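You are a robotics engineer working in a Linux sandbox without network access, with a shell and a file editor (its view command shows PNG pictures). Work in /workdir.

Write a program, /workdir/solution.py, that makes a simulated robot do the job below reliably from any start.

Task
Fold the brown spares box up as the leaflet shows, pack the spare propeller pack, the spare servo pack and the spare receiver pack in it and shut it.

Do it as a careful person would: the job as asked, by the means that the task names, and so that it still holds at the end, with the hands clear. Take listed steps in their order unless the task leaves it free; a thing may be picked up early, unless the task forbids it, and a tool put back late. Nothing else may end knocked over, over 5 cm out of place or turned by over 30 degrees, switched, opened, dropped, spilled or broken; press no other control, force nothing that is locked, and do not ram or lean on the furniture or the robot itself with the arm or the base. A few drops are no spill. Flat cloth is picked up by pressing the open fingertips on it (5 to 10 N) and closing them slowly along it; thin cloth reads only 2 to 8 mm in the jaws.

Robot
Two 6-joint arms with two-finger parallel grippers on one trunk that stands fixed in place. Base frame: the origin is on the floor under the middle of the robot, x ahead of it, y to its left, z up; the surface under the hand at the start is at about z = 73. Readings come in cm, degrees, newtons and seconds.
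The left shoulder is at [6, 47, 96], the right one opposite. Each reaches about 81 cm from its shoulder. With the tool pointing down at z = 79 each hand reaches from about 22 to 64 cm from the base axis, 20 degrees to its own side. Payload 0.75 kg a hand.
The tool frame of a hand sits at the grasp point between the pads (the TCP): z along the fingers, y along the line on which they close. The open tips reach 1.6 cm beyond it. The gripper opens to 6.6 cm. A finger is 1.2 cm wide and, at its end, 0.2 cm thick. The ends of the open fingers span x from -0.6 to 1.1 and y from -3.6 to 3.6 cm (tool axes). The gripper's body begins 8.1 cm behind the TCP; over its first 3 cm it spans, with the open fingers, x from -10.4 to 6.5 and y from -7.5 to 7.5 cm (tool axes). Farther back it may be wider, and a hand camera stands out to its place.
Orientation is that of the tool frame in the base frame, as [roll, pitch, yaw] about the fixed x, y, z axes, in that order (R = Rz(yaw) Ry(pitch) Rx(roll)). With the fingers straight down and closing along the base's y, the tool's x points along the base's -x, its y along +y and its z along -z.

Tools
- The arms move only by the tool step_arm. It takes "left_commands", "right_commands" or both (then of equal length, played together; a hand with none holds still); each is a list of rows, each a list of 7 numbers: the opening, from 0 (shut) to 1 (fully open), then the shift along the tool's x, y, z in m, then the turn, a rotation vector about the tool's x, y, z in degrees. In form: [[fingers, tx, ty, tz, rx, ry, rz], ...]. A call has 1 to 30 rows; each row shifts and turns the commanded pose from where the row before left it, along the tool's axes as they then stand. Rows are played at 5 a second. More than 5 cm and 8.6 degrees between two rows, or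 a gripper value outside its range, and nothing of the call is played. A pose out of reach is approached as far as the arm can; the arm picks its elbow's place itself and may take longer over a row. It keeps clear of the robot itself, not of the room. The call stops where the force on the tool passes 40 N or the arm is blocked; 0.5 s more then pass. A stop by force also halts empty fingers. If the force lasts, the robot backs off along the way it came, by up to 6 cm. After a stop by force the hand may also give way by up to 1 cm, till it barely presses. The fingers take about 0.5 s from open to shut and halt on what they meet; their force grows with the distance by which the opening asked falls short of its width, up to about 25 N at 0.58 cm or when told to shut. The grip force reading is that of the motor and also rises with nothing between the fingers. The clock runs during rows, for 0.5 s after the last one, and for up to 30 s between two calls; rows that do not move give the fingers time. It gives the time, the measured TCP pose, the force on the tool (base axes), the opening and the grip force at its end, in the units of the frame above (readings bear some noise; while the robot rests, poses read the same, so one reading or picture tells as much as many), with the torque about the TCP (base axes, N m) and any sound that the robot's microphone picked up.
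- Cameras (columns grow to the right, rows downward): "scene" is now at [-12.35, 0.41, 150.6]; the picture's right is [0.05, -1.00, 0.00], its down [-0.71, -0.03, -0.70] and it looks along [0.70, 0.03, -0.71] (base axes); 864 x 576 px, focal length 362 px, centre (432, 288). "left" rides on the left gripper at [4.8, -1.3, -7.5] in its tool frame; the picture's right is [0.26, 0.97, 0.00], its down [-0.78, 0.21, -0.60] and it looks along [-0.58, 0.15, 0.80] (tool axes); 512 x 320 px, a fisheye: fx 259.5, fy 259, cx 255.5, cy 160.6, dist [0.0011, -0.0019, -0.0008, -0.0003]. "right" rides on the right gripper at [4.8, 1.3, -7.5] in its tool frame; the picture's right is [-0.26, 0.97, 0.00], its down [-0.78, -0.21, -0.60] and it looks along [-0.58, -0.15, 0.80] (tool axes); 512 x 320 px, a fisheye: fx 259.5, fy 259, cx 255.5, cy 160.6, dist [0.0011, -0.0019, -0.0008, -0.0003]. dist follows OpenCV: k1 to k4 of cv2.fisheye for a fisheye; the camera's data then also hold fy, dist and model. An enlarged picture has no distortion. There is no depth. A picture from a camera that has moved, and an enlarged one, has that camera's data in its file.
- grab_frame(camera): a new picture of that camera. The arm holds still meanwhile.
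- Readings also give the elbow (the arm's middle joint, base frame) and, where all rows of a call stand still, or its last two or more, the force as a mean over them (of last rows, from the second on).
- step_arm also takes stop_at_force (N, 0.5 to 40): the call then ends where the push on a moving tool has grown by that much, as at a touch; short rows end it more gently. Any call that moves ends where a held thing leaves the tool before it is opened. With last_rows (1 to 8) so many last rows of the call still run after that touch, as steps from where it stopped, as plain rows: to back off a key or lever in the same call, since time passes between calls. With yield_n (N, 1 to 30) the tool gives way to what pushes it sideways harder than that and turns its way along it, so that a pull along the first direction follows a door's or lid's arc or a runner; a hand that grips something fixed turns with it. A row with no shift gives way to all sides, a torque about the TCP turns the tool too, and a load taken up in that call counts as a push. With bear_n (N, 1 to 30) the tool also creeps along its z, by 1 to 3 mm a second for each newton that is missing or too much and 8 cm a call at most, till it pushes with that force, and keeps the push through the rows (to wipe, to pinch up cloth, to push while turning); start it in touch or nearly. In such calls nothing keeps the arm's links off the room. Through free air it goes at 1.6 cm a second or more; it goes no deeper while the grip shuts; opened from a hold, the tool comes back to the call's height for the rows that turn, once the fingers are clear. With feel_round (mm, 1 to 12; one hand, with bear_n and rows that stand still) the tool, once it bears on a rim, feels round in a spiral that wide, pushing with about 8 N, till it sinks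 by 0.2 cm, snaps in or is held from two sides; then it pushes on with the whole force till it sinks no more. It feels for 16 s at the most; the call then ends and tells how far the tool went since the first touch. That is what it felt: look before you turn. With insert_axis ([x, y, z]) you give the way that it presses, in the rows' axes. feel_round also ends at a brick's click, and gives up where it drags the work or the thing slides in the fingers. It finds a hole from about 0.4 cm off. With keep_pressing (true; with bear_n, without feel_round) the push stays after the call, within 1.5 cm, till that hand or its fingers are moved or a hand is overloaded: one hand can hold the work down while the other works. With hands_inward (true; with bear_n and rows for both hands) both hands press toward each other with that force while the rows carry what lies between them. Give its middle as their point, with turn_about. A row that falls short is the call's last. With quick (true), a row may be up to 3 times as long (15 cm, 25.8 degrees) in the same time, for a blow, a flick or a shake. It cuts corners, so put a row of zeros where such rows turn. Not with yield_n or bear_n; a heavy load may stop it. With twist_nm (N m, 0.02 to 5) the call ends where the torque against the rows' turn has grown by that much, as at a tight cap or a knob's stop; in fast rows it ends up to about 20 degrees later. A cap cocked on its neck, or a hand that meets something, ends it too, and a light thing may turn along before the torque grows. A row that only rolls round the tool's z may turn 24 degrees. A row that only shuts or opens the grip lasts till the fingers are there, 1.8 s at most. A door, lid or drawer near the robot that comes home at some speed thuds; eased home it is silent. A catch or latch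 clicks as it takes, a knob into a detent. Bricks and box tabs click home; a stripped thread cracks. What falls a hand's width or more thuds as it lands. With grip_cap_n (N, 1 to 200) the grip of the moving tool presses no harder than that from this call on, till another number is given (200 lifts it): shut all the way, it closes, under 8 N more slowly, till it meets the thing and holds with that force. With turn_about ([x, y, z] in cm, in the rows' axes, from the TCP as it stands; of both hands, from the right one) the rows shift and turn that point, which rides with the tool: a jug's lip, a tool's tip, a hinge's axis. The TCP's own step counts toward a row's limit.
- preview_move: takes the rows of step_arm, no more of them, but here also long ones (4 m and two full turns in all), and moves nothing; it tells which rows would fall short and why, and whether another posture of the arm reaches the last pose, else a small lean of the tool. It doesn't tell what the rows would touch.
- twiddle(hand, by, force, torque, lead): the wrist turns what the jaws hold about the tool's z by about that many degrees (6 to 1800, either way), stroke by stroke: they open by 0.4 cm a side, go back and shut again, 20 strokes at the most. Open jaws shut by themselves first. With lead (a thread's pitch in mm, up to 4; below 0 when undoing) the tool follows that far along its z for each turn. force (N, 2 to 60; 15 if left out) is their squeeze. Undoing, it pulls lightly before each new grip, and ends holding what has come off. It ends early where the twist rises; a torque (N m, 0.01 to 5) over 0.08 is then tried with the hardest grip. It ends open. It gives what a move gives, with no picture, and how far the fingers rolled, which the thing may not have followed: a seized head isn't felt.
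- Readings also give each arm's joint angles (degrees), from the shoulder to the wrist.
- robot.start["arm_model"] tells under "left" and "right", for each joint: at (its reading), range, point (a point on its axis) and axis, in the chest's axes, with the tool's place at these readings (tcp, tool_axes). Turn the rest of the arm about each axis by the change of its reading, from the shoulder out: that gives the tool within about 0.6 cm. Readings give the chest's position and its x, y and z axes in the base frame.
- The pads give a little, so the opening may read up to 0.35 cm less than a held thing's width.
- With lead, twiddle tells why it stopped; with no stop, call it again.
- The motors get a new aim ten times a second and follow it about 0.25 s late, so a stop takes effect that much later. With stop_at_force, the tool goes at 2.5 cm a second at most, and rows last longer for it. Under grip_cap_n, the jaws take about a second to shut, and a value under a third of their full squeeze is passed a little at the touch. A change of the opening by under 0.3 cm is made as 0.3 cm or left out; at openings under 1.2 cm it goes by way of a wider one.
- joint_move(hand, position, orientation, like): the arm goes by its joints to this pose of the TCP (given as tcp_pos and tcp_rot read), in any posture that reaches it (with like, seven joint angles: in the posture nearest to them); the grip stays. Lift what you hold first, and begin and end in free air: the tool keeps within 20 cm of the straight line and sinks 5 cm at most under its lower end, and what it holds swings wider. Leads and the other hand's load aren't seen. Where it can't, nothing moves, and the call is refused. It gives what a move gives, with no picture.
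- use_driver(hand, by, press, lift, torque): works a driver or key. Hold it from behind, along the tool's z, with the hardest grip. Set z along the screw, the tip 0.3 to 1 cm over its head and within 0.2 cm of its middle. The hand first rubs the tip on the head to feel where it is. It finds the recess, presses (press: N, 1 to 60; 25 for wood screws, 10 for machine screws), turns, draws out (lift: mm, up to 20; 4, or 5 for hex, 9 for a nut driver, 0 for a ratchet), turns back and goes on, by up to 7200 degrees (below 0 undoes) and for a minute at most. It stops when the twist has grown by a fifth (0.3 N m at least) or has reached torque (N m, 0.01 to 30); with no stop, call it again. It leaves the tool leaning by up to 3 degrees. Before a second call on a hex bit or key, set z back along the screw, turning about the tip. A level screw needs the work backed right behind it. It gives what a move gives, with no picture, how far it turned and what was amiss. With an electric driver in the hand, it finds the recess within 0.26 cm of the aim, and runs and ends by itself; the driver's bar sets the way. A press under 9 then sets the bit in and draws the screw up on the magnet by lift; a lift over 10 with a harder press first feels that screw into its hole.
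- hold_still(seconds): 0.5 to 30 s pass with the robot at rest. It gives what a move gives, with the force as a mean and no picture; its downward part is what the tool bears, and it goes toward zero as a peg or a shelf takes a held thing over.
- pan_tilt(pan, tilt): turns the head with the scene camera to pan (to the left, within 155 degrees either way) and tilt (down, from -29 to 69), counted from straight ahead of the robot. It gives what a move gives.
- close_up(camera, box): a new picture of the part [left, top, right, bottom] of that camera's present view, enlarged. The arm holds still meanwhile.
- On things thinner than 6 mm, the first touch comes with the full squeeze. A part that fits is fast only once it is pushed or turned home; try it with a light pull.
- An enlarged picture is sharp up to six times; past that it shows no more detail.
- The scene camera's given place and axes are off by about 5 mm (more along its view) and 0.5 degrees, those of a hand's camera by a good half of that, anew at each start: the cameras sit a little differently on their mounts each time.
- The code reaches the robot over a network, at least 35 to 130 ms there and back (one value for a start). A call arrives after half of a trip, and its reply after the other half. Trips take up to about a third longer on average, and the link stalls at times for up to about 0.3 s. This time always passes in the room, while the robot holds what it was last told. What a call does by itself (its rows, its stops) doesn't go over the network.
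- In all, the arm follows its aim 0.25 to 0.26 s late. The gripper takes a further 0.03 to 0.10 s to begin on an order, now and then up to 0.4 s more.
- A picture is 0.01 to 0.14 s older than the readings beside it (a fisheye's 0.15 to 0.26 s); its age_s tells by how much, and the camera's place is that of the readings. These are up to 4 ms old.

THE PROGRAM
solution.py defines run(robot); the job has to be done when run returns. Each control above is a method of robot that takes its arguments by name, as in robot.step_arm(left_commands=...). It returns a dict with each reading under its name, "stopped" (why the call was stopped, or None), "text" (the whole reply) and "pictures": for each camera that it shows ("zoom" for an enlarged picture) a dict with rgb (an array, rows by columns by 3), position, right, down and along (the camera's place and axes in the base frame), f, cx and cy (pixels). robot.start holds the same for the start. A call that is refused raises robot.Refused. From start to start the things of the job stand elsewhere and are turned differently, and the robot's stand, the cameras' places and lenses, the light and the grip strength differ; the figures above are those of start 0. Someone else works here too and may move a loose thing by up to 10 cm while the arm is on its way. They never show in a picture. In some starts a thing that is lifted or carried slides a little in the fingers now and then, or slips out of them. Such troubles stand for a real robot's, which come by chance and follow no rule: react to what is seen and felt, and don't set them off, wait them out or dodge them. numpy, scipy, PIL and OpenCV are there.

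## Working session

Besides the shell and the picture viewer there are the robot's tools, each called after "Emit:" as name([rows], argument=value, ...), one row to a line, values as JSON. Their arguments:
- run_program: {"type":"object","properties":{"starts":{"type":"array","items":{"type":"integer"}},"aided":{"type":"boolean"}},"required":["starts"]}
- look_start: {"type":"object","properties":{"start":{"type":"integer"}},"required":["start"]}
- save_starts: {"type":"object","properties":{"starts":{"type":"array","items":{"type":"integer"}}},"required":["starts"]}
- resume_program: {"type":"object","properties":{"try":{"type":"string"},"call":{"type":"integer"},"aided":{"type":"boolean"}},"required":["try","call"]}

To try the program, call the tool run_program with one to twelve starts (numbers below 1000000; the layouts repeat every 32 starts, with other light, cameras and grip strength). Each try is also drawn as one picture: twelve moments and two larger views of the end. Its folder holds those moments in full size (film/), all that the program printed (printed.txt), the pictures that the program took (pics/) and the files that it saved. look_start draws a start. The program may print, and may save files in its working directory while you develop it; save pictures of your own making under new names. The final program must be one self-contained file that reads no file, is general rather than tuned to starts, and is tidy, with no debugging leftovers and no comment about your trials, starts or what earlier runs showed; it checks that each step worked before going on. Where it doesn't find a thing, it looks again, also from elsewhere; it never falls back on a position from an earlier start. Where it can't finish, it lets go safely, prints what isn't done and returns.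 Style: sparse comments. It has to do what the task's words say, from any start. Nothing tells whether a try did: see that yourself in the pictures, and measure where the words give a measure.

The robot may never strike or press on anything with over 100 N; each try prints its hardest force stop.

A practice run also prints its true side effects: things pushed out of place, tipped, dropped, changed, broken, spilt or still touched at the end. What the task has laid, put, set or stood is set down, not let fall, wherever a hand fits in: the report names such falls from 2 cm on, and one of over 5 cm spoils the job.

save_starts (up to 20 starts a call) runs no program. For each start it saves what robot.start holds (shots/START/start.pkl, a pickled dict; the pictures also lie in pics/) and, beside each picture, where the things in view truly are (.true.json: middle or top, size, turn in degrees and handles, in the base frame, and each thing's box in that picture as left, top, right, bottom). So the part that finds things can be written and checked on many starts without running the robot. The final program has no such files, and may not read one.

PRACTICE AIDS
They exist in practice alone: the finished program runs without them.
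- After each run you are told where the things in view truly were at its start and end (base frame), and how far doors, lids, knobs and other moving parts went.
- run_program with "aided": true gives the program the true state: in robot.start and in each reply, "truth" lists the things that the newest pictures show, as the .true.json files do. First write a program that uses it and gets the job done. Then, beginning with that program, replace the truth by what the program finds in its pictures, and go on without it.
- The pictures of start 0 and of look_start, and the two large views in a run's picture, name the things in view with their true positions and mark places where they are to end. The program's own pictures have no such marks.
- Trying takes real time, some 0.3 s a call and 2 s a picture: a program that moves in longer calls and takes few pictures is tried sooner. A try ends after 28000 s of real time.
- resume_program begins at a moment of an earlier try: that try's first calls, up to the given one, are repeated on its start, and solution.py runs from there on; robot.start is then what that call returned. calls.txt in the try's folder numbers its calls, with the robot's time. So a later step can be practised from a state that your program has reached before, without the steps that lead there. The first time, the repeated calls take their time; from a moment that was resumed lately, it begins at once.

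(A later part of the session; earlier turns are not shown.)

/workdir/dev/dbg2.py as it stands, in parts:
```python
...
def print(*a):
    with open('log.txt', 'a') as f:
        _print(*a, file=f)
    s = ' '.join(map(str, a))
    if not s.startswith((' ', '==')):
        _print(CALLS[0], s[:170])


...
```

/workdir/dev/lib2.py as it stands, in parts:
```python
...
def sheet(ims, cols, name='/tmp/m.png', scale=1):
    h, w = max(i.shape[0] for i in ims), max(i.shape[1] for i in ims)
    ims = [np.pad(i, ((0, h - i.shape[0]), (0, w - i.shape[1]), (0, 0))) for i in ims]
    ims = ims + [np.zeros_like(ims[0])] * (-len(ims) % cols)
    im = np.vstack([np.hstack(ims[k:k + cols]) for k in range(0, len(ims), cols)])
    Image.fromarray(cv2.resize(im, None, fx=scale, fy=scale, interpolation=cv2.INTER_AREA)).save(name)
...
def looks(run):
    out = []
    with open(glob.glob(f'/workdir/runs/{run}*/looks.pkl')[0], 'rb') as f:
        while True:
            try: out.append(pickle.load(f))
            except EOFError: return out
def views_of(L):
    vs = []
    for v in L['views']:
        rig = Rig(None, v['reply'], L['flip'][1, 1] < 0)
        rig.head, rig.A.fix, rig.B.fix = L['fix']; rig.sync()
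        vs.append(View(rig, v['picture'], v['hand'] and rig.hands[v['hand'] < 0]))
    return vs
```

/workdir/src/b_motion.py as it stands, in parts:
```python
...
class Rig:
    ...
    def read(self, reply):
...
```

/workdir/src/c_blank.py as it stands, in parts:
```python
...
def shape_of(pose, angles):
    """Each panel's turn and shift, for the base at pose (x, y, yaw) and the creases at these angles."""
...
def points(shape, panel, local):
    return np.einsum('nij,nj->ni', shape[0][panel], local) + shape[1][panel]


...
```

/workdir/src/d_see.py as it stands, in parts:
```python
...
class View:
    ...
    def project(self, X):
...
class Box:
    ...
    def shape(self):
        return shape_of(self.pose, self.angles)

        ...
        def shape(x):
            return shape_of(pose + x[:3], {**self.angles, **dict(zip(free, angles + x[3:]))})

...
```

Emit:
run_program(starts=[5,8,9,10,11,13,15,16], aided=true)

```text
start 5: the program ran to its end; ended at 884 s after 526 calls; force stops 0; side effects: none; picture: runs/086_start5/film.png
truly, at the start (base frame, cm): brown spares box middle [47.0, 7.8, 73.1], turned 153.0 degrees; spare propeller pack middle [55.0, -29.5, 73.9], turned 85.0 degrees; brown spares box inside top [46.9, 7.6, 73.3], turned 153.0 degrees; spare servo pack middle [43.6, 37.8, 74.0], turned -170.0 degrees; spare receiver pack middle [34.1, 28.4, 74.0], turned 25.0 degrees; brown spares box right front ear middle [42.6, 23.2, 73.1], turned to -0.0 degrees (shut 90.0, open 0.0); brown spares box right lid wing middle [27.6, -8.0, 73.1], turned to 0.0 degrees (shut 90.0, open 0.0); brown spares box inner wall middle [54.7, 22.8, 73.1], turned to 0.0 degrees (shut 90.0, open 0.0); brown spares box right back ear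 middle [32.0, 2.6, 73.1], turned to 0.0 degrees (shut 90.0, open 0.0); brown spares box wall top middle [53.5, 20.4, 73.1], turned to -0.0 degrees (shut 90.0, open 0.0); brown spares box lid middle [36.7, -12.3, 73.1], turned to 0.0 degrees (shut 90.0, open 0.0); brown spares box front wall middle [52.3, 18.0, 73.1], turned to -0.0 degrees (shut 90.0, open 0.0); brown spares box back wall middle [41.7, -2.5, 73.1], turned to -0.0 degrees (shut 90.0, open 0.0); brown spares box lid flap middle [31.9, -21.6, 73.1], turned to 0.0 degrees (shut 90.0, open 0.0); brown spares box right side middle [37.2, 12.8, 73.1], turned to 0.0 degrees (shut 90.0, open 0.0); brown spares box left lid wing middle [45.5, -17.1, 73.1], turned to 0.0 degrees (shut 90.0, open 0.0)
truly, at the end (base frame, cm): brown spares box middle [37.2, 4.2, 73.1], turned 173.0 degrees; brown spares box inside top [37.2, 4.0, 73.3], turned 173.0 degrees; brown spares box wall top middle [38.3, 13.0, 77.9], turned to 79.6 degrees (shut 90.0, open 0.0); brown spares box front wall middle [38.3, 13.3, 75.5], turned to 89.5 degrees (shut 90.0, open 0.0); brown spares box inner wall middle [38.2, 12.6, 75.7], turned to 99.4 degrees (shut 90.0, open 0.0); brown spares box lid flap middle [38.2, 12.2, 75.5], turned to 86.7 degrees (shut 90.0, open 0.0)
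truly, parts that move: brown spares box right front ear turns from 90 (shut) to 0 (open) degrees: -0 at the start, -63.8 to 158 on the way, 89.6 at the end; brown spares box right lid wing turns from 90 (shut) to 0 (open) degrees: 0 at the start, -0.3 to 150.8 on the way, 87.8 at the end; brown spares box inner wall turns from 90 (shut) to 0 (open) degrees: 0 at the start, 0 to 110.4 on the way, 99.4 at the end; brown spares box right back ear turns from 90 (shut) to 0 (open) degrees: 0 at the start, -63.8 to 158.3 on the way, 90.9 at the end; brown spares box wall top turns from 90 (shut) to 0 (open) degrees: -0 at the start, -0 to 81.9 on the way, 79.6 at the end; brown spares box lid turns from 90 (shut) to 0 (open) degrees: 0 at the start, -7.2 to 93.2 on the way, 93.2 at the end; brown spares box front wall turns from 90 (shut) to 0 (open) degrees: -0 at the start, -0 to 90.6 on the way, 89.5 at the end; brown spares box back wall turns from 90 (shut) to 0 (open) degrees: -0 at the start, -0.5 to 90.5 on the way, 88.4 at the end

start 8: the program ran to its end; ended at 876 s after 509 calls; force stops 1, the hardest at 40 N; side effects: none; picture: runs/086_start8/film.png
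truly, at the start (base frame, cm): brown spares box middle [51.4, 0.9, 73.1], turned -178.0 degrees; spare propeller pack middle [41.4, -40.6, 73.9], turned 21.0 degrees; brown spares box inside top [51.4, 0.7, 73.3], turned -178.0 degrees; spare servo pack middle [44.9, 26.6, 74.0], turned 97.0 degrees; spare receiver pack middle [58.3, 34.3, 74.0], turned 79.0 degrees; brown spares box right front ear middle [39.9, 12.1, 73.1], turned to -0.0 degrees (shut 90.0, open 0.0); brown spares box right back ear middle [40.9, -11.1, 73.1], turned to 0.0 degrees (shut 90.0, open 0.0); brown spares box right side middle [40.4, 0.4, 73.1], turned to 0.0 degrees (shut 90.0, open 0.0); brown spares box right lid wing middle [42.4, -22.4, 73.1], turned to 0.0 degrees (shut 90.0, open 0.0); brown spares box wall top middle [50.8, 15.1, 73.1], turned to -0.0 degrees (shut 90.0, open 0.0); brown spares box front wall middle [50.9, 12.4, 73.1], turned to -0.0 degrees (shut 90.0, open 0.0); brown spares box inner wall middle [50.7, 17.7, 73.1], turned to 0.0 degrees (shut 90.0, open 0.0); brown spares box back wall middle [51.9, -10.7, 73.1], turned to -0.0 degrees (shut 90.0, open 0.0); brown spares box lid middle [52.4, -21.6, 73.1], turned to 0.0 degrees (shut 90.0, open 0.0); brown spares box left front ear middle [61.9, 13.1, 73.1], turned to -0.0 degrees (shut 90.0, open 0.0)
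truly, at the end (base frame, cm): brown spares box middle [37.0, 3.6, 73.1], turned 172.0 degrees; brown spares box inside top [37.0, 3.4, 73.3], turned 172.0 degrees; brown spares box wall top middle [38.3, 12.3, 77.9], turned to 80.7 degrees (shut 90.0, open 0.0); brown spares box front wall middle [38.3, 12.7, 75.5], turned to 89.5 degrees (shut 90.0, open 0.0); brown spares box inner wall middle [38.2, 12.0, 75.6], turned to 98.4 degrees (shut 90.0, open 0.0); brown spares box lid flap middle [38.2, 11.5, 75.3], turned to 85.0 degrees (shut 90.0, open 0.0)
truly, parts that move: brown spares box right front ear turns from 90 (shut) to 0 (open) degrees: -0 at the start, -60.6 to 160 on the way, 89.6 at the end; brown spares box right back ear turns from 90 (shut) to 0 (open) degrees: 0 at the start, -60.6 to 159.9 on the way, 89.4 at the end; brown spares box right side turns from 90 (shut) to 0 (open) degrees: 0 at the start, 0 to 155.6 on the way, 90.2 at the end; brown spares box right lid wing turns from 90 (shut) to 0 (open) degrees: 0 at the start, -0.2 to 152.7 on the way, 87.9 at the end; brown spares box wall top turns from 90 (shut) to 0 (open) degrees: -0 at the start, -0 to 81.6 on the way, 80.7 at the end; brown spares box front wall turns from 90 (shut) to 0 (open) degrees: -0 at the start, -0 to 90.6 on the way, 89.5 at the end; brown spares box inner wall turns from 90 (shut) to 0 (open) degrees: 0 at the start, 0 to 107.7 on the way, 98.4 at the end; brown spares box back wall turns from 90 (shut) to 0 (open) degrees: -0 at the start, -0.3 to 90.6 on the way, 87.4 at the end
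127 fold up the right side: stopped in row 3 (right hand): the force on the tool passed its limit at 40 N (the readings are from after the stop); the commanded pose is now th

start 9: the program ran to its end; ended at 850 s after 497 calls; force stops 0; side effects: none; picture: runs/086_start9/film.png
truly, at the start (base frame, cm): brown spares box middle [40.5, 2.8, 73.1], turned -161.0 degrees; spare propeller pack middle [35.0, -36.8, 73.9], turned -148.0 degrees; brown spares box inside top [40.6, 2.6, 73.3], turned -161.0 degrees; spare servo pack middle [35.5, 31.8, 74.0], turned -163.0 degrees; spare receiver pack middle [44.6, 28.6, 74.0], turned -12.0 degrees; brown spares box right back ear middle [34.0, -11.7, 73.1], turned to 0.0 degrees (shut 90.0, open 0.0); brown spares box back wall middle [44.4, -8.1, 73.1], turned to -0.0 degrees (shut 90.0, open 0.0); brown spares box right lid wing middle [38.7, -22.1, 73.1], turned to 0.0 degrees (shut 90.0, open 0.0); brown spares box lid middle [48.1, -18.4, 73.1], turned to 0.0 degrees (shut 90.0, open 0.0); brown spares box inner wall middle [34.9, 18.7, 73.1], turned to 0.0 degrees (shut 90.0, open 0.0); brown spares box wall top middle [35.8, 16.2, 73.1], turned to -0.0 degrees (shut 90.0, open 0.0); brown spares box front wall middle [36.7, 13.7, 73.1], turned to -0.0 degrees (shut 90.0, open 0.0); brown spares box right side middle [30.1, -0.9, 73.1], turned to 0.0 degrees (shut 90.0, open 0.0); brown spares box left front ear middle [47.0, 17.5, 73.1], turned to -0.0 degrees (shut 90.0, open 0.0); brown spares box left back ear middle [54.7, -4.4, 73.1], turned to 0.0 degrees (shut 90.0, open 0.0); brown spares box left lid wing middle [57.6, -15.4, 73.1], turned to 0.0 degrees (shut 90.0,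 open 0.0)
truly, at the end (base frame, cm): brown spares box middle [37.2, 4.2, 73.1], turned 174.0 degrees; brown spares box inside top [37.1, 4.0, 73.3], turned 174.0 degrees; brown spares box wall top middle [38.0, 13.0, 77.9], turned to 81.3 degrees (shut 90.0, open 0.0); brown spares box front wall middle [38.0, 13.3, 75.5], turned to 89.5 degrees (shut 90.0, open 0.0); brown spares box inner wall middle [38.0, 12.6, 75.6], turned to 97.7 degrees (shut 90.0, open 0.0); brown spares box lid flap middle [37.9, 12.1, 75.3], turned to 85.1 degrees (shut 90.0, open 0.0)
truly, parts that move: brown spares box right back ear turns from 90 (shut) to 0 (open) degrees: 0 at the start, -40.8 to 159.8 on the way, 89.4 at the end; brown spares box back wall turns from 90 (shut) to 0 (open) degrees: -0 at the start, -0.2 to 90.6 on the way, 87.4 at the end; brown spares box right lid wing turns from 90 (shut) to 0 (open) degrees: 0 at the start, 0 to 152.3 on the way, 87.8 at the end; brown spares box lid turns from 90 (shut) to 0 (open) degrees: 0 at the start, -7.3 to 94.6 on the way, 94.6 at the end; brown spares box inner wall turns from 90 (shut) to 0 (open) degrees: 0 at the start, 0 to 100.8 on the way, 97.7 at the end; brown spares box wall top turns from 90 (shut) to 0 (open) degrees: -0 at the start, -0 to 82.5 on the way, 81.3 at the end; brown spares box front wall turns from 90 (shut) to 0 (open) degrees: -0 at the start, -0 to 90.6 on the way, 89.5 at the end; brown spares box right side turns from 90 (shut) to 0 (open) degrees: 0 at the start, 0 to 150.2 on the way, 90.1 at the end

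start 10: the program ran to its end; ended at 781 s after 483 calls; force stops 0; side effects: none; picture: runs/086_start10/film.png
truly, at the start (base frame, cm): brown spares box middle [36.4, 16.9, 73.1], turned -178.0 degrees; spare propeller pack middle [36.6, -31.2, 73.9], turned -150.0 degrees; brown spares box inside top [36.4, 16.7, 73.3], turned -178.0 degrees; spare servo pack middle [32.2, 42.9, 74.0], turned 57.0 degrees; spare receiver pack middle [53.1, 39.2, 74.0], turned 140.0 degrees; brown spares box right back ear middle [25.8, 5.1, 73.1], turned to 0.0 degrees (shut 90.0, open 0.0); brown spares box right lid wing middle [27.1, -6.3, 73.1], turned to 0.0 degrees (shut 90.0, open 0.0); brown spares box inner wall middle [35.9, 33.7, 73.1], turned to 0.0 degrees (shut 90.0, open 0.0); brown spares box back wall middle [36.7, 5.3, 73.1], turned to -0.0 degrees (shut 90.0, open 0.0); brown spares box lid middle [37.1, -5.6, 73.1], turned to 0.0 degrees (shut 90.0, open 0.0); brown spares box wall top middle [36.0, 31.1, 73.1], turned to -0.0 degrees (shut 90.0, open 0.0); brown spares box front wall middle [36.1, 28.4, 73.1], turned to -0.0 degrees (shut 90.0, open 0.0); brown spares box right side middle [25.4, 16.5, 73.1], turned to 0.0 degrees (shut 90.0, open 0.0); brown spares box left front ear middle [47.1, 28.9, 73.1], turned to -0.0 degrees (shut 90.0, open 0.0); brown spares box right front ear middle [25.1, 28.3, 73.1], turned to -0.0 degrees (shut 90.0, open 0.0); brown spares box lid flap middle [37.4, -16.2, 73.1], turned to 0.0 degrees (shut 90.0, open 0.0)
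truly, at the end (base frame, cm): brown spares box middle [36.3, 4.0, 73.1], turned 172.0 degrees; brown spares box inside top [36.3, 3.8, 73.3], turned 172.0 degrees; brown spares box wall top middle [37.6, 12.8, 77.9], turned to 78.8 degrees (shut 90.0, open 0.0); brown spares box front wall middle [37.6, 13.1, 75.5], turned to 89.5 degrees (shut 90.0, open 0.0); brown spares box inner wall middle [37.5, 12.4, 75.7], turned to 100.2 degrees (shut 90.0, open 0.0); brown spares box lid flap middle [37.5, 11.9, 75.5], turned to 85.5 degrees (shut 90.0, open 0.0)
truly, parts that move: brown spares box right back ear turns from 90 (shut) to 0 (open) degrees: 0 at the start, -47.3 to 159.5 on the way, 89.4 at the end; brown spares box right lid wing turns from 90 (shut) to 0 (open) degrees: 0 at the start, 0 to 152.1 on the way, 87.8 at the end; brown spares box inner wall turns from 90 (shut) to 0 (open) degrees: 0 at the start, 0 to 110.8 on the way, 100.2 at the end; brown spares box back wall turns from 90 (shut) to 0 (open) degrees: -0 at the start, -0 to 90.6 on the way, 87.4 at the end; brown spares box lid turns from 90 (shut) to 0 (open) degrees: 0 at the start, -7.3 to 94.2 on the way, 94.2 at the end; brown spares box wall top turns from 90 (shut) to 0 (open) degrees: -0 at the start, -0 to 79.7 on the way, 78.8 at the end; brown spares box front wall turns from 90 (shut) to 0 (open) degrees: -0 at the start, -0 to 90.6 on the way, 89.5 at the end; brown spares box right side turns from 90 (shut) to 0 (open) degrees: 0 at the start, 0 to 152 on the way, 90.2 at the end

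start 11: the program ran to its end; ended at 1016 s after 578 calls; force stops 0; side effects: none; picture: runs/086_start11/film.png
truly, at the start (base frame, cm): brown spares box middle [41.3, 14.2, 73.1], turned -170.0 degrees; spare propeller pack middle [38.3, -30.1, 73.9], turned 26.0 degrees; brown spares box inside top [41.4, 14.1, 73.3], turned -170.0 degrees; spare servo pack middle [36.1, 42.8, 74.0], turned 11.0 degrees; spare receiver pack middle [52.6, 42.2, 74.0], turned 148.0 degrees; brown spares box inner wall middle [38.3, 30.8, 73.1], turned to 0.0 degrees (shut 90.0, open 0.0); brown spares box right back ear middle [32.6, 1.0, 73.1], turned to 0.0 degrees (shut 90.0, open 0.0); brown spares box right lid wing middle [35.5, -10.0, 73.1], turned to 0.0 degrees (shut 90.0, open 0.0); brown spares box wall top middle [38.8, 28.2, 73.1], turned to -0.0 degrees (shut 90.0, open 0.0); brown spares box back wall middle [43.4, 2.9, 73.1], turned to -0.0 degrees (shut 90.0, open 0.0); brown spares box lid middle [45.4, -7.9, 73.1], turned to 0.0 degrees (shut 90.0, open 0.0); brown spares box front wall middle [39.3, 25.6, 73.1], turned to -0.0 degrees (shut 90.0, open 0.0); brown spares box left front ear middle [50.1, 27.8, 73.1], turned to -0.0 degrees (shut 90.0, open 0.0); brown spares box right side middle [30.5, 12.3, 73.1], turned to 0.0 degrees (shut 90.0, open 0.0); brown spares box right front ear middle [28.4, 23.8, 73.1], turned to -0.0 degrees (shut 90.0, open 0.0); brown spares box lid flap middle [47.2, -18.3, 73.1], turned to 0.0 degrees (shut 90.0, open 0.0)
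truly, at the end (base frame, cm): brown spares box middle [40.1, 13.9, 73.1], turned 174.0 degrees; spare propeller pack middle [39.0, 7.9, 74.2], turned 173.0 degrees; brown spares box inside top [40.0, 13.7, 73.3], turned 174.0 degrees; spare servo pack middle [36.6, 17.2, 74.3], turned 83.0 degrees; spare receiver pack middle [43.2, 16.1, 74.3], turned 84.0 degrees; brown spares box right front ear middle [35.3, 23.3, 75.6], turned to 89.9 degrees (shut 90.0, open 0.0); brown spares box wall top middle [41.1, 22.7, 77.9], turned to 81.0 degrees (shut 90.0, open 0.0); brown spares box front wall middle [41.1, 23.0, 75.5], turned to 89.5 degrees (shut 90.0, open 0.0); brown spares box inner wall middle [41.0, 22.3, 75.6], turned to 98.0 degrees (shut 90.0, open 0.0); brown spares box right side middle [31.4, 14.9, 75.5], turned to 88.7 degrees (shut 90.0, open 0.0); brown spares box lid flap middle [37.9, -5.1, 93.7], turned to 52.5 degrees (shut 90.0, open 0.0); brown spares box right lid wing middle [29.8, 0.1, 85.3], turned to 74.4 degrees (shut 90.0, open 0.0); brown spares box lid middle [38.3, -2.3, 84.2], turned to 20.5 degrees (shut 90.0, open 0.0)
truly, parts that move: brown spares box inner wall turns from 90 (shut) to 0 (open) degrees: 0 at the start, 0 to 110.5 on the way, 98 at the end; brown spares box right back ear turns from 90 (shut) to 0 (open) degrees: 0 at the start, -42.2 to 159.7 on the way, 92 at the end; brown spares box right lid wing turns from 90 (shut) to 0 (open) degrees: 0 at the start, 0 to 151.6 on the way, 74.4 at the end; brown spares box wall top turns from 90 (shut) to 0 (open) degrees: -0 at the start, -0 to 87.1 on the way, 81 at the end; brown spares box back wall turns from 90 (shut) to 0 (open) degrees: -0 at the start, -0.2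 to 91.1 on the way, 65.6 at the end; brown spares box lid turns from 90 (shut) to 0 (open) degrees: 0 at the start, -7.4 to 42.1 on the way, 20.5 at the end; brown spares box front wall turns from 90 (shut) to 0 (open) degrees: -0 at the start, -0 to 90.6 on the way, 89.5 at the end; brown spares box left front ear turns from 90 (shut) to 0 (open) degrees: -0 at the start, -68.6 to 159 on the way, 89.6 at the end
480 shut the lid: the box is not to be seen
528 shut the lid: the box is not to be seen
576 shut the lid: the box is not to be seen
576 GAVE UP shut the lid

start 13: the program ran to its end; ended at 818 s after 493 calls; force stops 0; side effects: none; picture: runs/086_start13/film.png
truly, at the start (base frame, cm): brown spares box middle [46.0, 5.9, 73.1], turned 173.0 degrees; spare propeller pack middle [40.7, -37.5, 73.9], turned -62.0 degrees; brown spares box inside top [46.0, 5.7, 73.3], turned 173.0 degrees; spare servo pack middle [37.5, 33.3, 74.0], turned -78.0 degrees; spare receiver pack middle [55.9, 35.5, 74.0], turned 129.0 degrees; brown spares box inner wall middle [47.9, 22.6, 73.1], turned to 0.0 degrees (shut 90.0, open 0.0); brown spares box wall top middle [47.6, 20.0, 73.1], turned to -0.0 degrees (shut 90.0, open 0.0); brown spares box right front ear middle [36.4, 18.8, 73.1], turned to -0.0 degrees (shut 90.0, open 0.0); brown spares box front wall middle [47.3, 17.3, 73.1], turned to -0.0 degrees (shut 90.0, open 0.0); brown spares box right back ear middle [33.7, -4.2, 73.1], turned to 0.0 degrees (shut 90.0, open 0.0); brown spares box right lid wing middle [33.4, -15.7, 73.1], turned to 0.0 degrees (shut 90.0, open 0.0); brown spares box left front ear middle [58.3, 16.3, 73.1], turned to -0.0 degrees (shut 90.0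, open 0.0); brown spares box right side middle [35.0, 7.1, 73.1], turned to 0.0 degrees (shut 90.0, open 0.0); brown spares box back wall middle [44.7, -5.6, 73.1], turned to -0.0 degrees (shut 90.0, open 0.0); brown spares box lid middle [43.4, -16.5, 73.1], turned to 0.0 degrees (shut 90.0, open 0.0); brown spares box left side middle [56.9, 4.6, 73.1], turned to 0.0 degrees (shut 90.0, open 0.0)
truly, at the end (base frame, cm): brown spares box middle [38.2, 3.7, 73.1], turned 172.0 degrees; brown spares box inside top [38.2, 3.6, 73.3], turned 172.0 degrees; brown spares box right front ear middle [33.7, 13.3, 75.5], turned to 89.6 degrees (shut 90.0, open 0.0); brown spares box wall top middle [39.4, 12.5, 77.9], turned to 81.1 degrees (shut 90.0, open 0.0); brown spares box front wall middle [39.4, 12.9, 75.5], turned to 89.5 degrees (shut 90.0, open 0.0); brown spares box inner wall middle [39.3, 12.1, 75.6], turned to 97.9 degrees (shut 90.0, open 0.0); brown spares box lid flap middle [39.3, 11.7, 75.3], turned to 85.0 degrees (shut 90.0, open 0.0)
truly, parts that move: brown spares box inner wall turns from 90 (shut) to 0 (open) degrees: 0 at the start, 0 to 106.4 on the way, 97.9 at the end; brown spares box wall top turns from 90 (shut) to 0 (open) degrees: -0 at the start, -0 to 82.4 on the way, 81.1 at the end; brown spares box right front ear turns from 90 (shut) to 0 (open) degrees: -0 at the start, -30.7 to 159.5 on the way, 89.6 at the end; brown spares box front wall turns from 90 (shut) to 0 (open) degrees: -0 at the start, -0.1 to 90.6 on the way, 89.5 at the end; brown spares box right back ear turns from 90 (shut) to 0 (open) degrees: 0 at the start, -30.6 to 159.6 on the way, 89.4 at the end; brown spares box right lid wing turns from 90 (shut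) to 0 (open) degrees: 0 at the start, -0.2 to 151.4 on the way, 87.8 at the end; brown spares box left front ear turns from 90 (shut) to 0 (open) degrees: -0 at the start, -61.7 to 159.6 on the way, 89.6 at the end; brown spares box right side turns from 90 (shut) to 0 (open) degrees: 0 at the start, 0 to 147.7 on the way, 90 at the end
415 pack the servo pack: the servo pack has slipped

start 15: the program ran to its end; ended at 813 s after 492 calls; force stops 0; side effects: none; picture: runs/086_start15/film.png
truly, at the start (base frame, cm): brown spares box middle [41.1, 14.0, 73.1], turned -172.0 degrees; spare propeller pack middle [50.9, -26.5, 73.9], turned -162.0 degrees; brown spares box inside top [41.2, 13.8, 73.3], turned -172.0 degrees; spare servo pack middle [56.9, 33.7, 74.0], turned 95.0 degrees; spare receiver pack middle [44.8, 43.8, 74.0], turned 141.0 degrees; brown spares box right back ear middle [31.8, 1.1, 73.1], turned to 0.0 degrees (shut 90.0, open 0.0); brown spares box right lid wing middle [34.3, -10.0, 73.1], turned to 0.0 degrees (shut 90.0, open 0.0); brown spares box right side middle [30.2, 12.4, 73.1], turned to 0.0 degrees (shut 90.0, open 0.0); brown spares box back wall middle [42.7, 2.5, 73.1], turned to -0.0 degrees (shut 90.0, open 0.0); brown spares box lid middle [44.2, -8.4, 73.1], turned to 0.0 degrees (shut 90.0, open 0.0); brown spares box inner wall middle [38.8, 30.7, 73.1], turned to 0.0 degrees (shut 90.0, open 0.0); brown spares box wall top middle [39.2, 28.0, 73.1], turned to -0.0 degrees (shut 90.0, open 0.0); brown spares box right front ear middle [28.6, 24.1, 73.1], turned to -0.0 degrees (shut 90.0, open 0.0); brown spares box front wall middle [39.6, 25.4, 73.1], turned to -0.0 degrees (shut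 90.0, open 0.0); brown spares box lid flap middle [45.7, -18.8, 73.1], turned to 0.0 degrees (shut 90.0, open 0.0); brown spares box left back ear middle [53.6, 4.1, 73.1], turned to 0.0 degrees (shut 90.0, open 0.0)
truly, at the end (base frame, cm): brown spares box middle [37.7, 4.8, 73.1], turned 174.0 degrees; brown spares box inside top [37.7, 4.6, 73.3], turned 174.0 degrees; brown spares box wall top middle [38.6, 13.6, 77.9], turned to 79.6 degrees (shut 90.0, open 0.0); brown spares box front wall middle [38.6, 13.9, 75.5], turned to 89.5 degrees (shut 90.0, open 0.0); brown spares box inner wall middle [38.5, 13.2, 75.7], turned to 99.4 degrees (shut 90.0, open 0.0); brown spares box lid flap middle [38.5, 12.8, 75.3], turned to 85.0 degrees (shut 90.0, open 0.0); brown spares box right side middle [29.1, 5.7, 75.5], turned to 90.0 degrees (shut 90.0, open 0.0)
truly, parts that move: brown spares box right back ear turns from 90 (shut) to 0 (open) degrees: 0 at the start, -51.5 to 159.6 on the way, 89.4 at the end; brown spares box right lid wing turns from 90 (shut) to 0 (open) degrees: 0 at the start, 0 to 152.6 on the way, 87.8 at the end; brown spares box right side turns from 90 (shut) to 0 (open) degrees: 0 at the start, 0 to 153.4 on the way, 90 at the end; brown spares box back wall turns from 90 (shut) to 0 (open) degrees: -0 at the start, -0.3 to 90.6 on the way, 87.4 at the end; brown spares box lid turns from 90 (shut) to 0 (open) degrees: 0 at the start, -7.3 to 94.7 on the way, 94.7 at the end; brown spares box inner wall turns from 90 (shut) to 0 (open) degrees: 0 at the start, 0 to 110.6 on the way, 99.4 at the end; brown spares box wall top turns from 90 (shut) to 0 (open) degrees: -0 at the start, -0 to 80.2 on the way, 79.6 at the end; brown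 spares box right front ear turns from 90 (shut) to 0 (open) degrees: -0 at the start, -51.5 to 160 on the way, 89.6 at the end

start 16: the program ran to its end; ended at 833 s after 481 calls; force stops 0; side effects: none; picture: runs/086_start16/film.png
truly, at the start (base frame, cm): brown spares box middle [47.6, 16.3, 73.1], turned 164.0 degrees; spare propeller pack middle [44.0, -27.0, 73.9], turned 56.0 degrees; brown spares box inside top [47.5, 16.1, 73.3], turned 164.0 degrees; spare servo pack middle [44.5, 45.1, 74.0], turned -53.0 degrees; spare receiver pack middle [60.6, 40.2, 74.0], turned 44.0 degrees; brown spares box right lid wing middle [31.8, -3.0, 73.1], turned to 0.0 degrees (shut 90.0, open 0.0); brown spares box right back ear middle [33.9, 8.2, 73.1], turned to 0.0 degrees (shut 90.0, open 0.0); brown spares box lid middle [41.5, -5.4, 73.1], turned to 0.0 degrees (shut 90.0, open 0.0); brown spares box back wall middle [44.5, 5.2, 73.1], turned to -0.0 degrees (shut 90.0, open 0.0); brown spares box lid flap middle [38.7, -15.6, 73.1], turned to 0.0 degrees (shut 90.0, open 0.0); brown spares box right side middle [37.0, 19.2, 73.1], turned to 0.0 degrees (shut 90.0, open 0.0); brown spares box right front ear middle [40.1, 30.6, 73.1], turned to -0.0 degrees (shut 90.0, open 0.0); brown spares box left lid wing middle [51.1, -8.4, 73.1], turned to 0.0 degrees (shut 90.0, open 0.0); brown spares box left back ear middle [55.1, 2.3, 73.1], turned to 0.0 degrees (shut 90.0, open 0.0); brown spares box inner wall middle [52.1, 32.5, 73.1], turned to 0.0 degrees (shut 90.0, open 0.0); brown spares box wall top middle [51.4, 30.0, 73.1], turned to -0.0 degrees (shut 90.0, open 0.0)
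truly, at the end (base frame, cm): brown spares box middle [36.9, 3.9, 73.1], turned 173.0 degrees; brown spares box inside top [36.9, 3.7, 73.3], turned 173.0 degrees; brown spares box wall top middle [38.0, 12.7, 77.9], turned to 79.9 degrees (shut 90.0, open 0.0); brown spares box front wall middle [38.0, 13.0, 75.5], turned to 89.5 degrees (shut 90.0, open 0.0); brown spares box inner wall middle [37.9, 12.3, 75.7], turned to 99.1 degrees (shut 90.0, open 0.0); brown spares box lid flap middle [37.9, 11.9, 75.3], turned to 85.1 degrees (shut 90.0, open 0.0)
truly, parts that move: brown spares box right lid wing turns from 90 (shut) to 0 (open) degrees: 0 at the start, -0.2 to 151.8 on the way, 87.9 at the end; brown spares box right back ear turns from 90 (shut) to 0 (open) degrees: 0 at the start, -35.5 to 159.2 on the way, 89.4 at the end; brown spares box lid turns from 90 (shut) to 0 (open) degrees: 0 at the start, -6.8 to 94.6 on the way, 94.6 at the end; brown spares box back wall turns from 90 (shut) to 0 (open) degrees: -0 at the start, -0.5 to 90.6 on the way, 87.4 at the end; brown spares box lid flap turns from 90 (shut) to 0 (open) degrees: 0 at the start, -55.4 to 107.9 on the way, 85.1 at the end; brown spares box right side turns from 90 (shut) to 0 (open) degrees: 0 at the start, 0 to 148.9 on the way, 90.6 at the end; brown spares box right front ear turns from 90 (shut) to 0 (open) degrees: -0 at the start, -35.6 to 159.9 on the way, 89.6 at the end; brown spares box left lid wing turns from 90 (shut) to 0 (open) degrees: 0 at the start, 0 to 152.5 on the way, 87.8 at the end
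```

```bash
cd /workdir; for s in 5 8 9 10 11 13 15 16; do grep -hE ' lift ' runs/086_start$s/log.txt | grep -v front | cut -c1-220; done; echo; awk '$1>=108 && $1<=140 || /^  >>/' runs/086_start8/log.txt | head -16 | cut -c1-200; echo; awk '/== 16 /{p=1} p' runs/086_start11/log.txt | cut -c1-220 | head -30; echo; awk '/== 13 /{p=1} /== 14 /{p=0} p' runs/086_start13/log.txt | cut -c1-200
```

```text
 138 lift 2:[15.6,0.2,5.6,-24.2] 4:[17.1,2.4,4.3,-24.8] 6:[14.3,-0.4,9.8,-23] 10:[16.5,1.8,7,-22.5] 14:[15.7,1.2,8.9,-23.3] 19:[14.9,0.7,9.1,-24] 0.27 4.47 [-0.5 -0.1 -0.6] rs=20
 216 lift 10:[15.3,2.2,1.8,-22.2] 20:[16.5,0.8,2.9,-22.2] 0.26 0.00 [0.3 0.1 -0.6] ls=21
 116 lift 3:[14.9,-0.6,6.4,-16.5] 7:[15.7,0.9,6.5,-16.2] 12:[16.2,1.5,6.4,-17.1] 15:[14.9,0,9.7,-19.2] 19:[15.8,1.5,7.8,-20.1] 0.32 3.35 [1 -0.6 -0.5] rs=20
 186 lift 8:[16.3,1.3,2,-22] 16:[14.5,2.9,-0.2,-22] 27:[14.5,2.3,-3.1,-22.8] 0.48 -0.81 [0.4 0.3 -0.1] ls=28
 129 lift 2:[15.6,-0.5,6.2,-23.7] 5:[15.7,0.6,7.1,-21.8] 9:[14.8,-0.7,9.3,-22] 12:[16.8,2.1,7.1,-22.6] 17:[14.7,0.3,9.8,-26.5] 23:[14.4,0.3,10.1,-26.6] 0.38 3.69 [0.6 -0.1 -0.6] rs=23
 179 lift 7:[16,1.5,2.7,-20] 16:[14.6,2.5,1.5,-20.5] 24:[16.3,1,0.3,-20.4] 0.40 -0.71 [-0.3 -0.1 -0.5] ls=25
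 116 lift 4:[17,2.9,1.7,-20] 8:[17.9,4,-0.2,-21] 13:[16.4,2.4,1.7,-19.8] 17:[13.3,-1.8,6.5,-20.3] 21:[14.7,1.3,4,-22.3] 0.39 2.84 [0.7 -1.1 -0.1] rs=22
 176 lift 6:[16.2,1.3,1.7,-18.1] 11:[15.8,1.6,1.2,-18.3] 18:[15.5,1.4,-0.4,-18.2] 25:[15,2.1,-4,-18.2] 0.44 -0.42 [0.2 0.7 -0.1] ls=26
 117 lift 3:[17.8,2.5,0.4,-28.1] 5:[16,1,3.5,-27] 9:[16.8,2,1.3,-25.9] 14:[15.4,1.1,4.8,-24.6] 17:[14.6,0.1,7.1,-24.3] 23:[14.9,0.4,5.7,-25.2] 0.31 3.75 [0.9 0.1 -1] rs=23
 166 lift 8:[13.3,4,-0.9,-27.2] 19:[15.7,1.6,1.3,-24.6] 0.22 0.00 [-0.3 -0.8 -0.2] ls=20
 119 lift 2:[18.1,3.1,0.6,-19.6] 4:[16.4,1.5,2.3,-20.2] 7:[16.8,2.3,1.8,-20.5] 10:[13.3,-2.5,8.4,-20.6] 14:[15.2,0.8,8.3,-22.4] 17:[13.6,-1.4,11.5,-21.8] 23:[16.1,2.6,6.5,-19.9] 0.48 4.70 [1.2 -0.1 -0.2] rs=24
 177 lift 8:[15.7,1.8,1.9,-21.3] 19:[16.3,1.1,2.2,-20.4] 0.18 0.00 [-0.6 -0.1 -0.3] ls=19
 115 lift 4:[14.7,-1.1,7.5,-18.5] 8:[16.4,2.2,6.3,-21] 12:[15.8,0.5,8.5,-20.7] 18:[18.8,5.6,0.3,-21] 0.26 3.12 [0.6 -0.2 -1.1] rs=18
 167 lift 3:[14.1,3.4,-1.5,-25] 9:[15.9,1.5,0.9,-25] 17:[14,3.3,-1.2,-23.3] 27:[14.6,2.4,-3.2,-22.7] 0.51 -0.13 [0.5 0.1 0] ls=28
 117 lift 2:[17.1,1.9,1.6,-22.4] 4:[15.4,0.1,5.7,-23.7] 7:[17.5,3.8,2.2,-25] 12:[16.1,2.2,3.8,-25] 17:[14.6,0.1,6.5,-24.8] 23:[13.6,-0.8,7.8,-25] 0.42 3.69 [0.3 -0.4 -0.4] rs=24
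 167 lift 7:[14.6,2.8,-1,-25.5] 13:[16.6,0.8,0.4,-22.5] 22:[16.2,1,0.6,-22.6] 0.34 -0.29 [-0.8 -0.2 -0.2] ls=22

 110 edge -0.05 [13.3 -0.1] [17 -1.6 -4] [6 -6 26] 
 116 lift 3:[14.9,-0.6,6.4,-16.5] 7:[15.7,0.9,6.5,-16.2] 12:[16.2,1.5,6.4,-17.1] 15:[14.9,0,9.7,-19.2] 19:[15.8,1.5,7.8,-20.1] 0.32 3.35 [1 -0.6 -0.5] rs=20
 120 look 44.0,5.8,180 e[0.4 -0.1 0.1] q0.97 rs=4
 125   30 [13.1 0.8] [-17 6 -4] [0.2 -0.1 -0.8] 
 126   60 [12.7 1.9] [-20 8 -1] [0.3 -0.1 -0.8] 
  >>127 stopped in row 3 (right hand): the force on the tool passed its limit at 40 N (the readings are from after the
 136 look 44.5,5.7,179 e[0.4 -0.1 0.4] q0.94 rs=32(-2) ls=0
  >>313  heard: click, click
  >>498 stopped in row 3 (left hand): the held thing left the tool; the commanded pose is now the measured one

== 16 pack the propeller pack @445
 459 look 38.2,4.7,174 e[-0.1 -0.2 -0.8] q0.70 rbe=104(-13) lbe=103(-14) bw=91(-2) lid=41(+3) rw=84(+2) lw=88(-2) flap=53
 459 opening 46.77 [-1.7 -8 16] 
 465 look 38.8,7.4,174 e[-0.2 -0.2 -1.4] q0.72 rbe=98(-7) lbe=98(-8) lid=41
 465 opening 47.55 [-4.6 -8 10] 
 480 look 38.8,7.4,174 e[-0.8 -6 -2.4] q0.00 rbe=92 lbe=91 bw=66(+24) lid=20(+23)
shut the lid: the box is not to be seen
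 484 look 39.5,13.7,175 e[-0.1 -0.2 -1.4] q0.76 bw=66(-24) lid=20 flap=53(+2)
 487 look 39.5,13.7,175 e[-0.1 -0.2 -1.5] q0.79 bw=43 rw=83
 490 look 36.7,3.7,171 e[-0.2 -0.1 -1.5] q0.82 
 495 find receiver head True true 40.2,6.4,83 z74.3 tilt0 e[-0.3 -0.2 -5] m0.11
 501 look 36.7,3.7,171 e[-0.3 -0.1 -1.5] q0.60 
 507 look 37.9,4.7,173 e[-0.2 -0.2 -1] q0.72 rbe=104(-13) lbe=104(-15) bw=91(-2) lid=42(+3) rw=79(+3) flap=53(-3)
 507 opening 46.34 [-2.1 -8 17] 
 513 look 38.7,7.5,172 e[-0.2 -0.2 -0.8] q0.69 rbe=96(-6) lbe=96(-7) lid=42(+2)
 513 opening 47.08 [-5 -8 8] 
 528 look 38.7,7.5,172 e[-1.4 -6 -1.8] q0.00 rbe=92(-2) lbe=91(-2) bw=66(+23) lid=20(+23)
shut the lid: the box is not to be seen
 532 look 39.9,13.6,173 e[-0.2 -0.2 -0.9] q0.73 bw=66(-23) lid=20 rw=77 flap=53(+36)
 535 look 39.9,13.6,173 e[-0.2 -0.2 -0.9] q0.80 bw=44
 538 look 36.7,3.7,172 e[-0.3 -0.1 -1.2] q0.78 lw=88
 549 look 36.7,3.7,172 e[-0.3 -0.1 -1.2] q0.55 lw=88(-3)
 555 look 38.0,4.7,173 e[-0.2 -0.2 -1.1] q0.50 rs=89 rbe=99(-9) lbe=99(-9) bw=91(-3) lid=42(+4)
 555 opening 45.88 [-2.3 -8 16] 
 561 look 38.9,7.5,172 e[-0.1 -0.2 -0.7] q0.59 lid=42(+6)
 561 opening 45.80 [-4.2 -6 9] 
 576 look 38.9,7.5,172 e[-1.2 -6 -1.7] q0.01 rbe=92 lbe=91 bw=66(+20) lid=20(+28)
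shut the lid: the box is not to be seen
GAVE UP shut the lid

== 13 fold the flap @399
 401 look 36.8,3.6,173 e[-0.4 0.3 0.5] q0.90 flap=53
 410 grip servo 4.30 [-0.1 0.2 2.1] 
  >>414 stopped in row 10 (left hand): the held thing left the tool; the commanded pose is now the measured one
 415 set 0.00 [-6 10 24] [-0.1 -0.4 1.3] 
pack the servo pack: the servo pack has slipped
 420 look 37.8,3.7,173 e[-0.3 0.3 0.8] q0.87 
 421 find servo head True true 35.1,6.7,-98 z74.3 tilt0 e[0 0.3 0.4] m0.06
```

```bash
cd /workdir && awk '/== 9 /{p=1} /== 14 /{p=0} p' runs/086_start11/log.txt | cut -c1-200 | head -24; grep -h -B1 -A1 ' opening' runs/086_start{5,8,9,10}/log.txt | cut -c1-160 | head -20; ls runs/086_start11/pics | tail -75 | head -30 | tr '\n' ' '; sed -n 455,460p runs/086_start11/calls.txt | cut -c1-120
```

```text
== 9 fold in the left back ear @337
 345 look 37.1,3.7,172 e[-0.2 -0.2 -0.8] q0.81 
 354 lid 0.20 [0.6 -0.1 -4.8] lid=14
 356 up 0.20 [-7 -11 -3] flap=-15
 359 look 37.1,3.4,172 e[-0.2 -0.2 -1.4] q0.82 bw=-0(+38)
== 10 fold up the back wall @359
 361 look 37.9,3.0,180 e[-0.2 -0.2 -1.5] q0.78 
 364 look 38.0,3.1,180 e[-0.1 -0.1 -1.1] q0.68 bw=-0(+33) lid=1(+4)
 365 wing 0.20 [-2.6 -3.3 -0.2] 
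 368 turned 0.22 [-4.3 -4 4.3] rw=152 flap=-54
 372 look 37.9,3.0,180 e[-0.3 -0.2 -1.3] q0.75 bw=33 lid=2(-2) rw=88 flap=-29
== 11 fold in the right wing @372
 374 look 36.9,3.5,172 e[-0.3 -0.2 -0.8] q0.84 
 378 wing 0.20 [-4.7 -3.4 0] 
 381 turned 0.22 [4 5 -1.2] lid=8 lw=153 flap=-47
 386 look 37.0,3.5,173 e[-0.3 -0.2 -1.3] q0.81 bw=34 lw=88 flap=-29(+2)
== 12 fold in the left wing @386
 392 flap 0.20 [-3.1 -1.4 -1.3] flap=101
 395 look 37.1,3.6,173 e[-0.2 -0.1 -1.2] q0.75 bw=34(-3) flap=54(+4)
== 13 fold the flap @395
 406 grip servo 4.30 [-0.5 -0.1 3.6] 
 407 look 37.0,3.6,173 e[-0.3 -0.1 -1.4] q0.85 bw=32
 410 set 4.30 [-0.6 1.1 3.6] [-0.2 0.2 -0.1] 
 414 find servo head True true 34.0,7.3,83 z74.3 tilt0 e[0.1 0.1 -1.1] m0.06
 499 look 37.1,3.2,172 e[0.1 -0.4 -0.9] q0.83 bw=90 lid=67(+2) flap=53(-5)
 499 opening 21.61 [-2.7 -6 1.9] 
 501 A on [-9.3 10.2] [-1 0.3 -0.2] [-2.7 3.8 2.4] flap=60
--
 479 look 37.1,3.3,172 e[0.3 0.1 -0.2] q0.84 bw=91 lid=64 flap=52
 479 opening 24.73 [-2.2 -4.6 3.2] 
 482 look 37.1,3.3,172 e[0.3 0.1 -0.2] q0.82 lid=67
 482 opening 22.17 [-3.8 -5 3.8] 
 484 A on [-9.3 10.2] [-2.4 -1.4 -0.1] [-3.2 3.8 2.4] flap=58
--
 468 look 37.2,3.8,174 e[0.3 -0.2 -0.2] q0.68 bw=91 lid=64
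 468 opening 24.91 [-3.6 -6 3.2] 
 471 look 37.1,3.8,174 e[0.2 -0.2 -0.2] q0.67 lid=69
 471 opening 20.60 [-4.3 -6 4.5] 
 473 A on [-9.4 9.7] [-2.1 -2.5 -0.4] [-4.1 2.8 2.4] flap=58
--
 454 look 36.9,3.5,172 e[0.8 -0.1 -0.3] q0.70 bw=91 lid=64(+2) flap=52(-6)
 454 opening 25.03 [-1.9 -6 3.3] 
 457 look 36.9,3.7,172 e[0.7 -0 0.1] q0.71 lid=66(+2)
 457 opening 22.93 [-0.5 -3 3.8] 
564_zoom.png 565_zoom.json 565_zoom.png 567_left.json 567_left.png 569_zoom.json 569_zoom.png 570_left.json 570_left.png 571_zoom.json 571_zoom.png 572_zoom.json 572_zoom.png 573_left.json 573_left.png 581_zoom.json 581_zoom.png 582_zoom.json 582_zoom.png 584_zoom.json 584_zoom.png 585_zoom.json 585_zoom.png 586_zoom.json 586_zoom.png 589_zoom.json 589_zoom.png 590_left.json 590_left.png 593_zoom.json 455 785.6 s step_arm
456 788.6 s step_arm
457 792.0 s step_arm
458 792.2 s close_up
459 792.4 s grab_frame
460 794.9 s step_arm
```

```bash
cd /workdir && cat > /tmp/v.py <<'E'
exec(open('/workdir/dev/lib2.py').read())
ims=[]
for run,calls in ((sys.argv[1],list(map(int,sys.argv[2:]))),):
    for L in looks(run):
        if L['call'] in calls:
            for v in L['views']:
                im=v['picture']['rgb']; ims.append(cv2.resize(im,(640,int(640*im.shape[0]/im.shape[1])),interpolation=cv2.INTER_AREA))
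sheet(ims,2)
E
cp /tmp/v.py dev/v.py; python3 dev/v.py 086_start11 459 465
```

```text
(no output)
```

View /tmp/m.png

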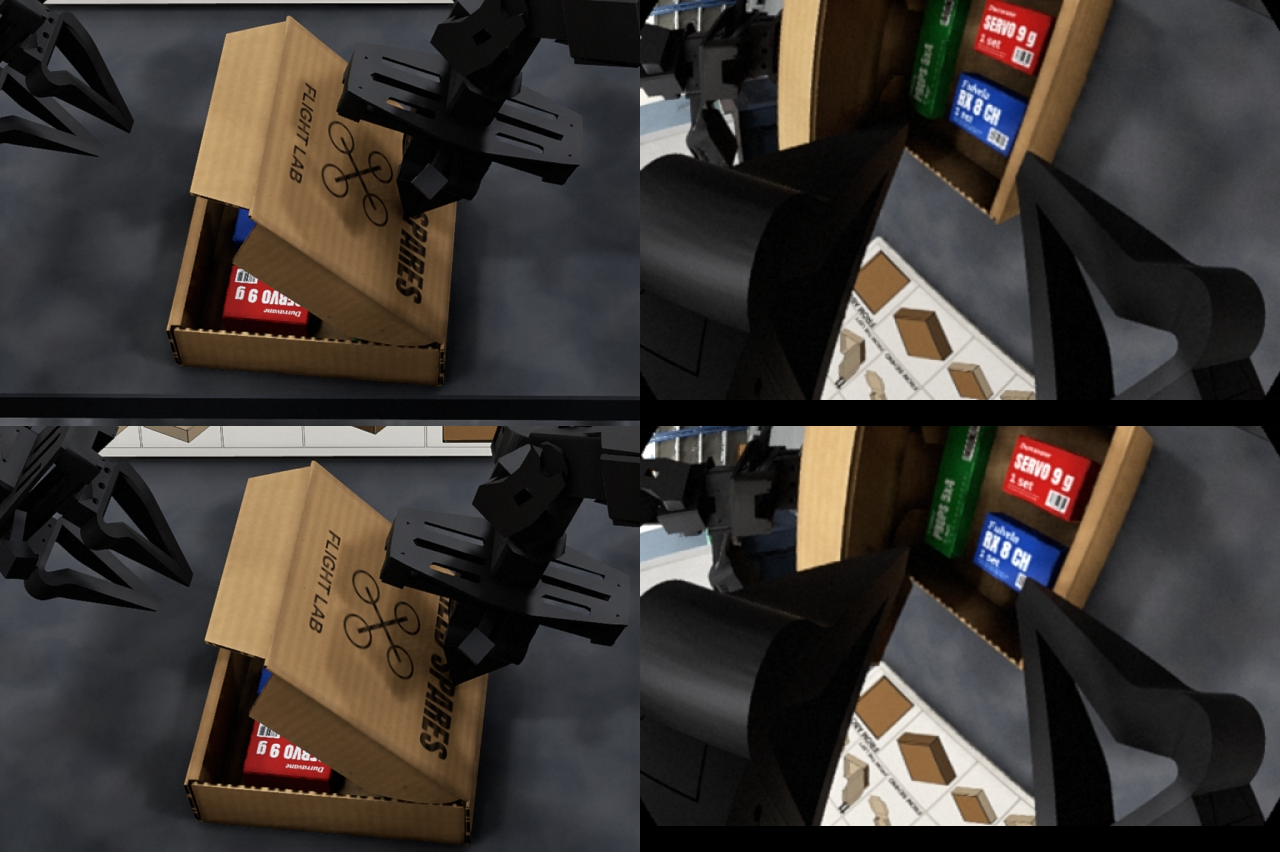

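```bash
cd /workdir && cat > /tmp/v2.py <<'E'
exec(open('/workdir/dev/lib2.py').read())
ims=[]
for run,call in (('086_start11',459),('086_start11',507),('086_start5',499),('086_start11',487)):
    for L in looks(run):
        if L['call']==call:
            v=views_of(L)[0]; sh=shape_of(L['pose'],L['angles'])
            c=v.project(points(sh,[0],np.array([[8.6,6,4.5]]))[0]).astype(int)
            im=v.rgb.astype(np.uint8); im=np.pad(im,((200,200),(200,200),(0,0)))[c[1]+120:c[1]+280,c[0]+80:c[0]+320]
            ims.append(cv2.resize(np.clip(im*1.6,0,255).astype(np.uint8),(640,427),interpolation=cv2.INTER_CUBIC)); print(call,{k:round(a,1) for k,a in L['true'].items()})
sheet(ims,2)
E
python3 /tmp/v2.py
```

```text
459 {('side', 1): 90.9, ('side', -1): 90.3, ('front ear', 1): 90.3, ('front ear', -1): 90.1, 'front': 89.5, 'top': 81.9, 'inner': 97.2, ('back ear', 1): 103.6, ('back ear', -1): 103.4, 'back': 91.1, 'lid': 41.1, ('wing', 1): 83.9, ('wing', -1): 88.1, 'flap': 53.1}
507 {('side', 1): 89.6, ('side', -1): 90.2, ('front ear', 1): 90.2, ('front ear', -1): 90.0, 'front': 89.5, 'top': 81.4, 'inner': 97.6, ('back ear', 1): 103.7, ('back ear', -1): 103.8, 'back': 91.1, 'lid': 41.5, ('wing', 1): 78.9, ('wing', -1): 88.1, 'flap': 52.6}
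499 {('side', 1): 90.3, ('side', -1): 90.3, ('front ear', 1): 89.6, ('front ear', -1): 89.6, 'front': 89.5, 'top': 79.6, 'inner': 99.4, ('back ear', 1): 91.0, ('back ear', -1): 90.2, 'back': 90.5, 'lid': 67.2, ('wing', 1): 88.1, ('wing', -1): 88.1, 'flap': 52.6}
487 {('side', 1): 90.9, ('side', -1): 90.2, ('front ear', 1): 89.6, ('front ear', -1): 89.6, 'front': 89.5, 'top': 81.9, 'inner': 97.2, ('back ear', 1): 92.0, ('back ear', -1): 90.7, 'back': 42.9, 'lid': 19.5, ('wing', 1): 82.8, ('wing', -1): 88.1, 'flap': 52.6}
```

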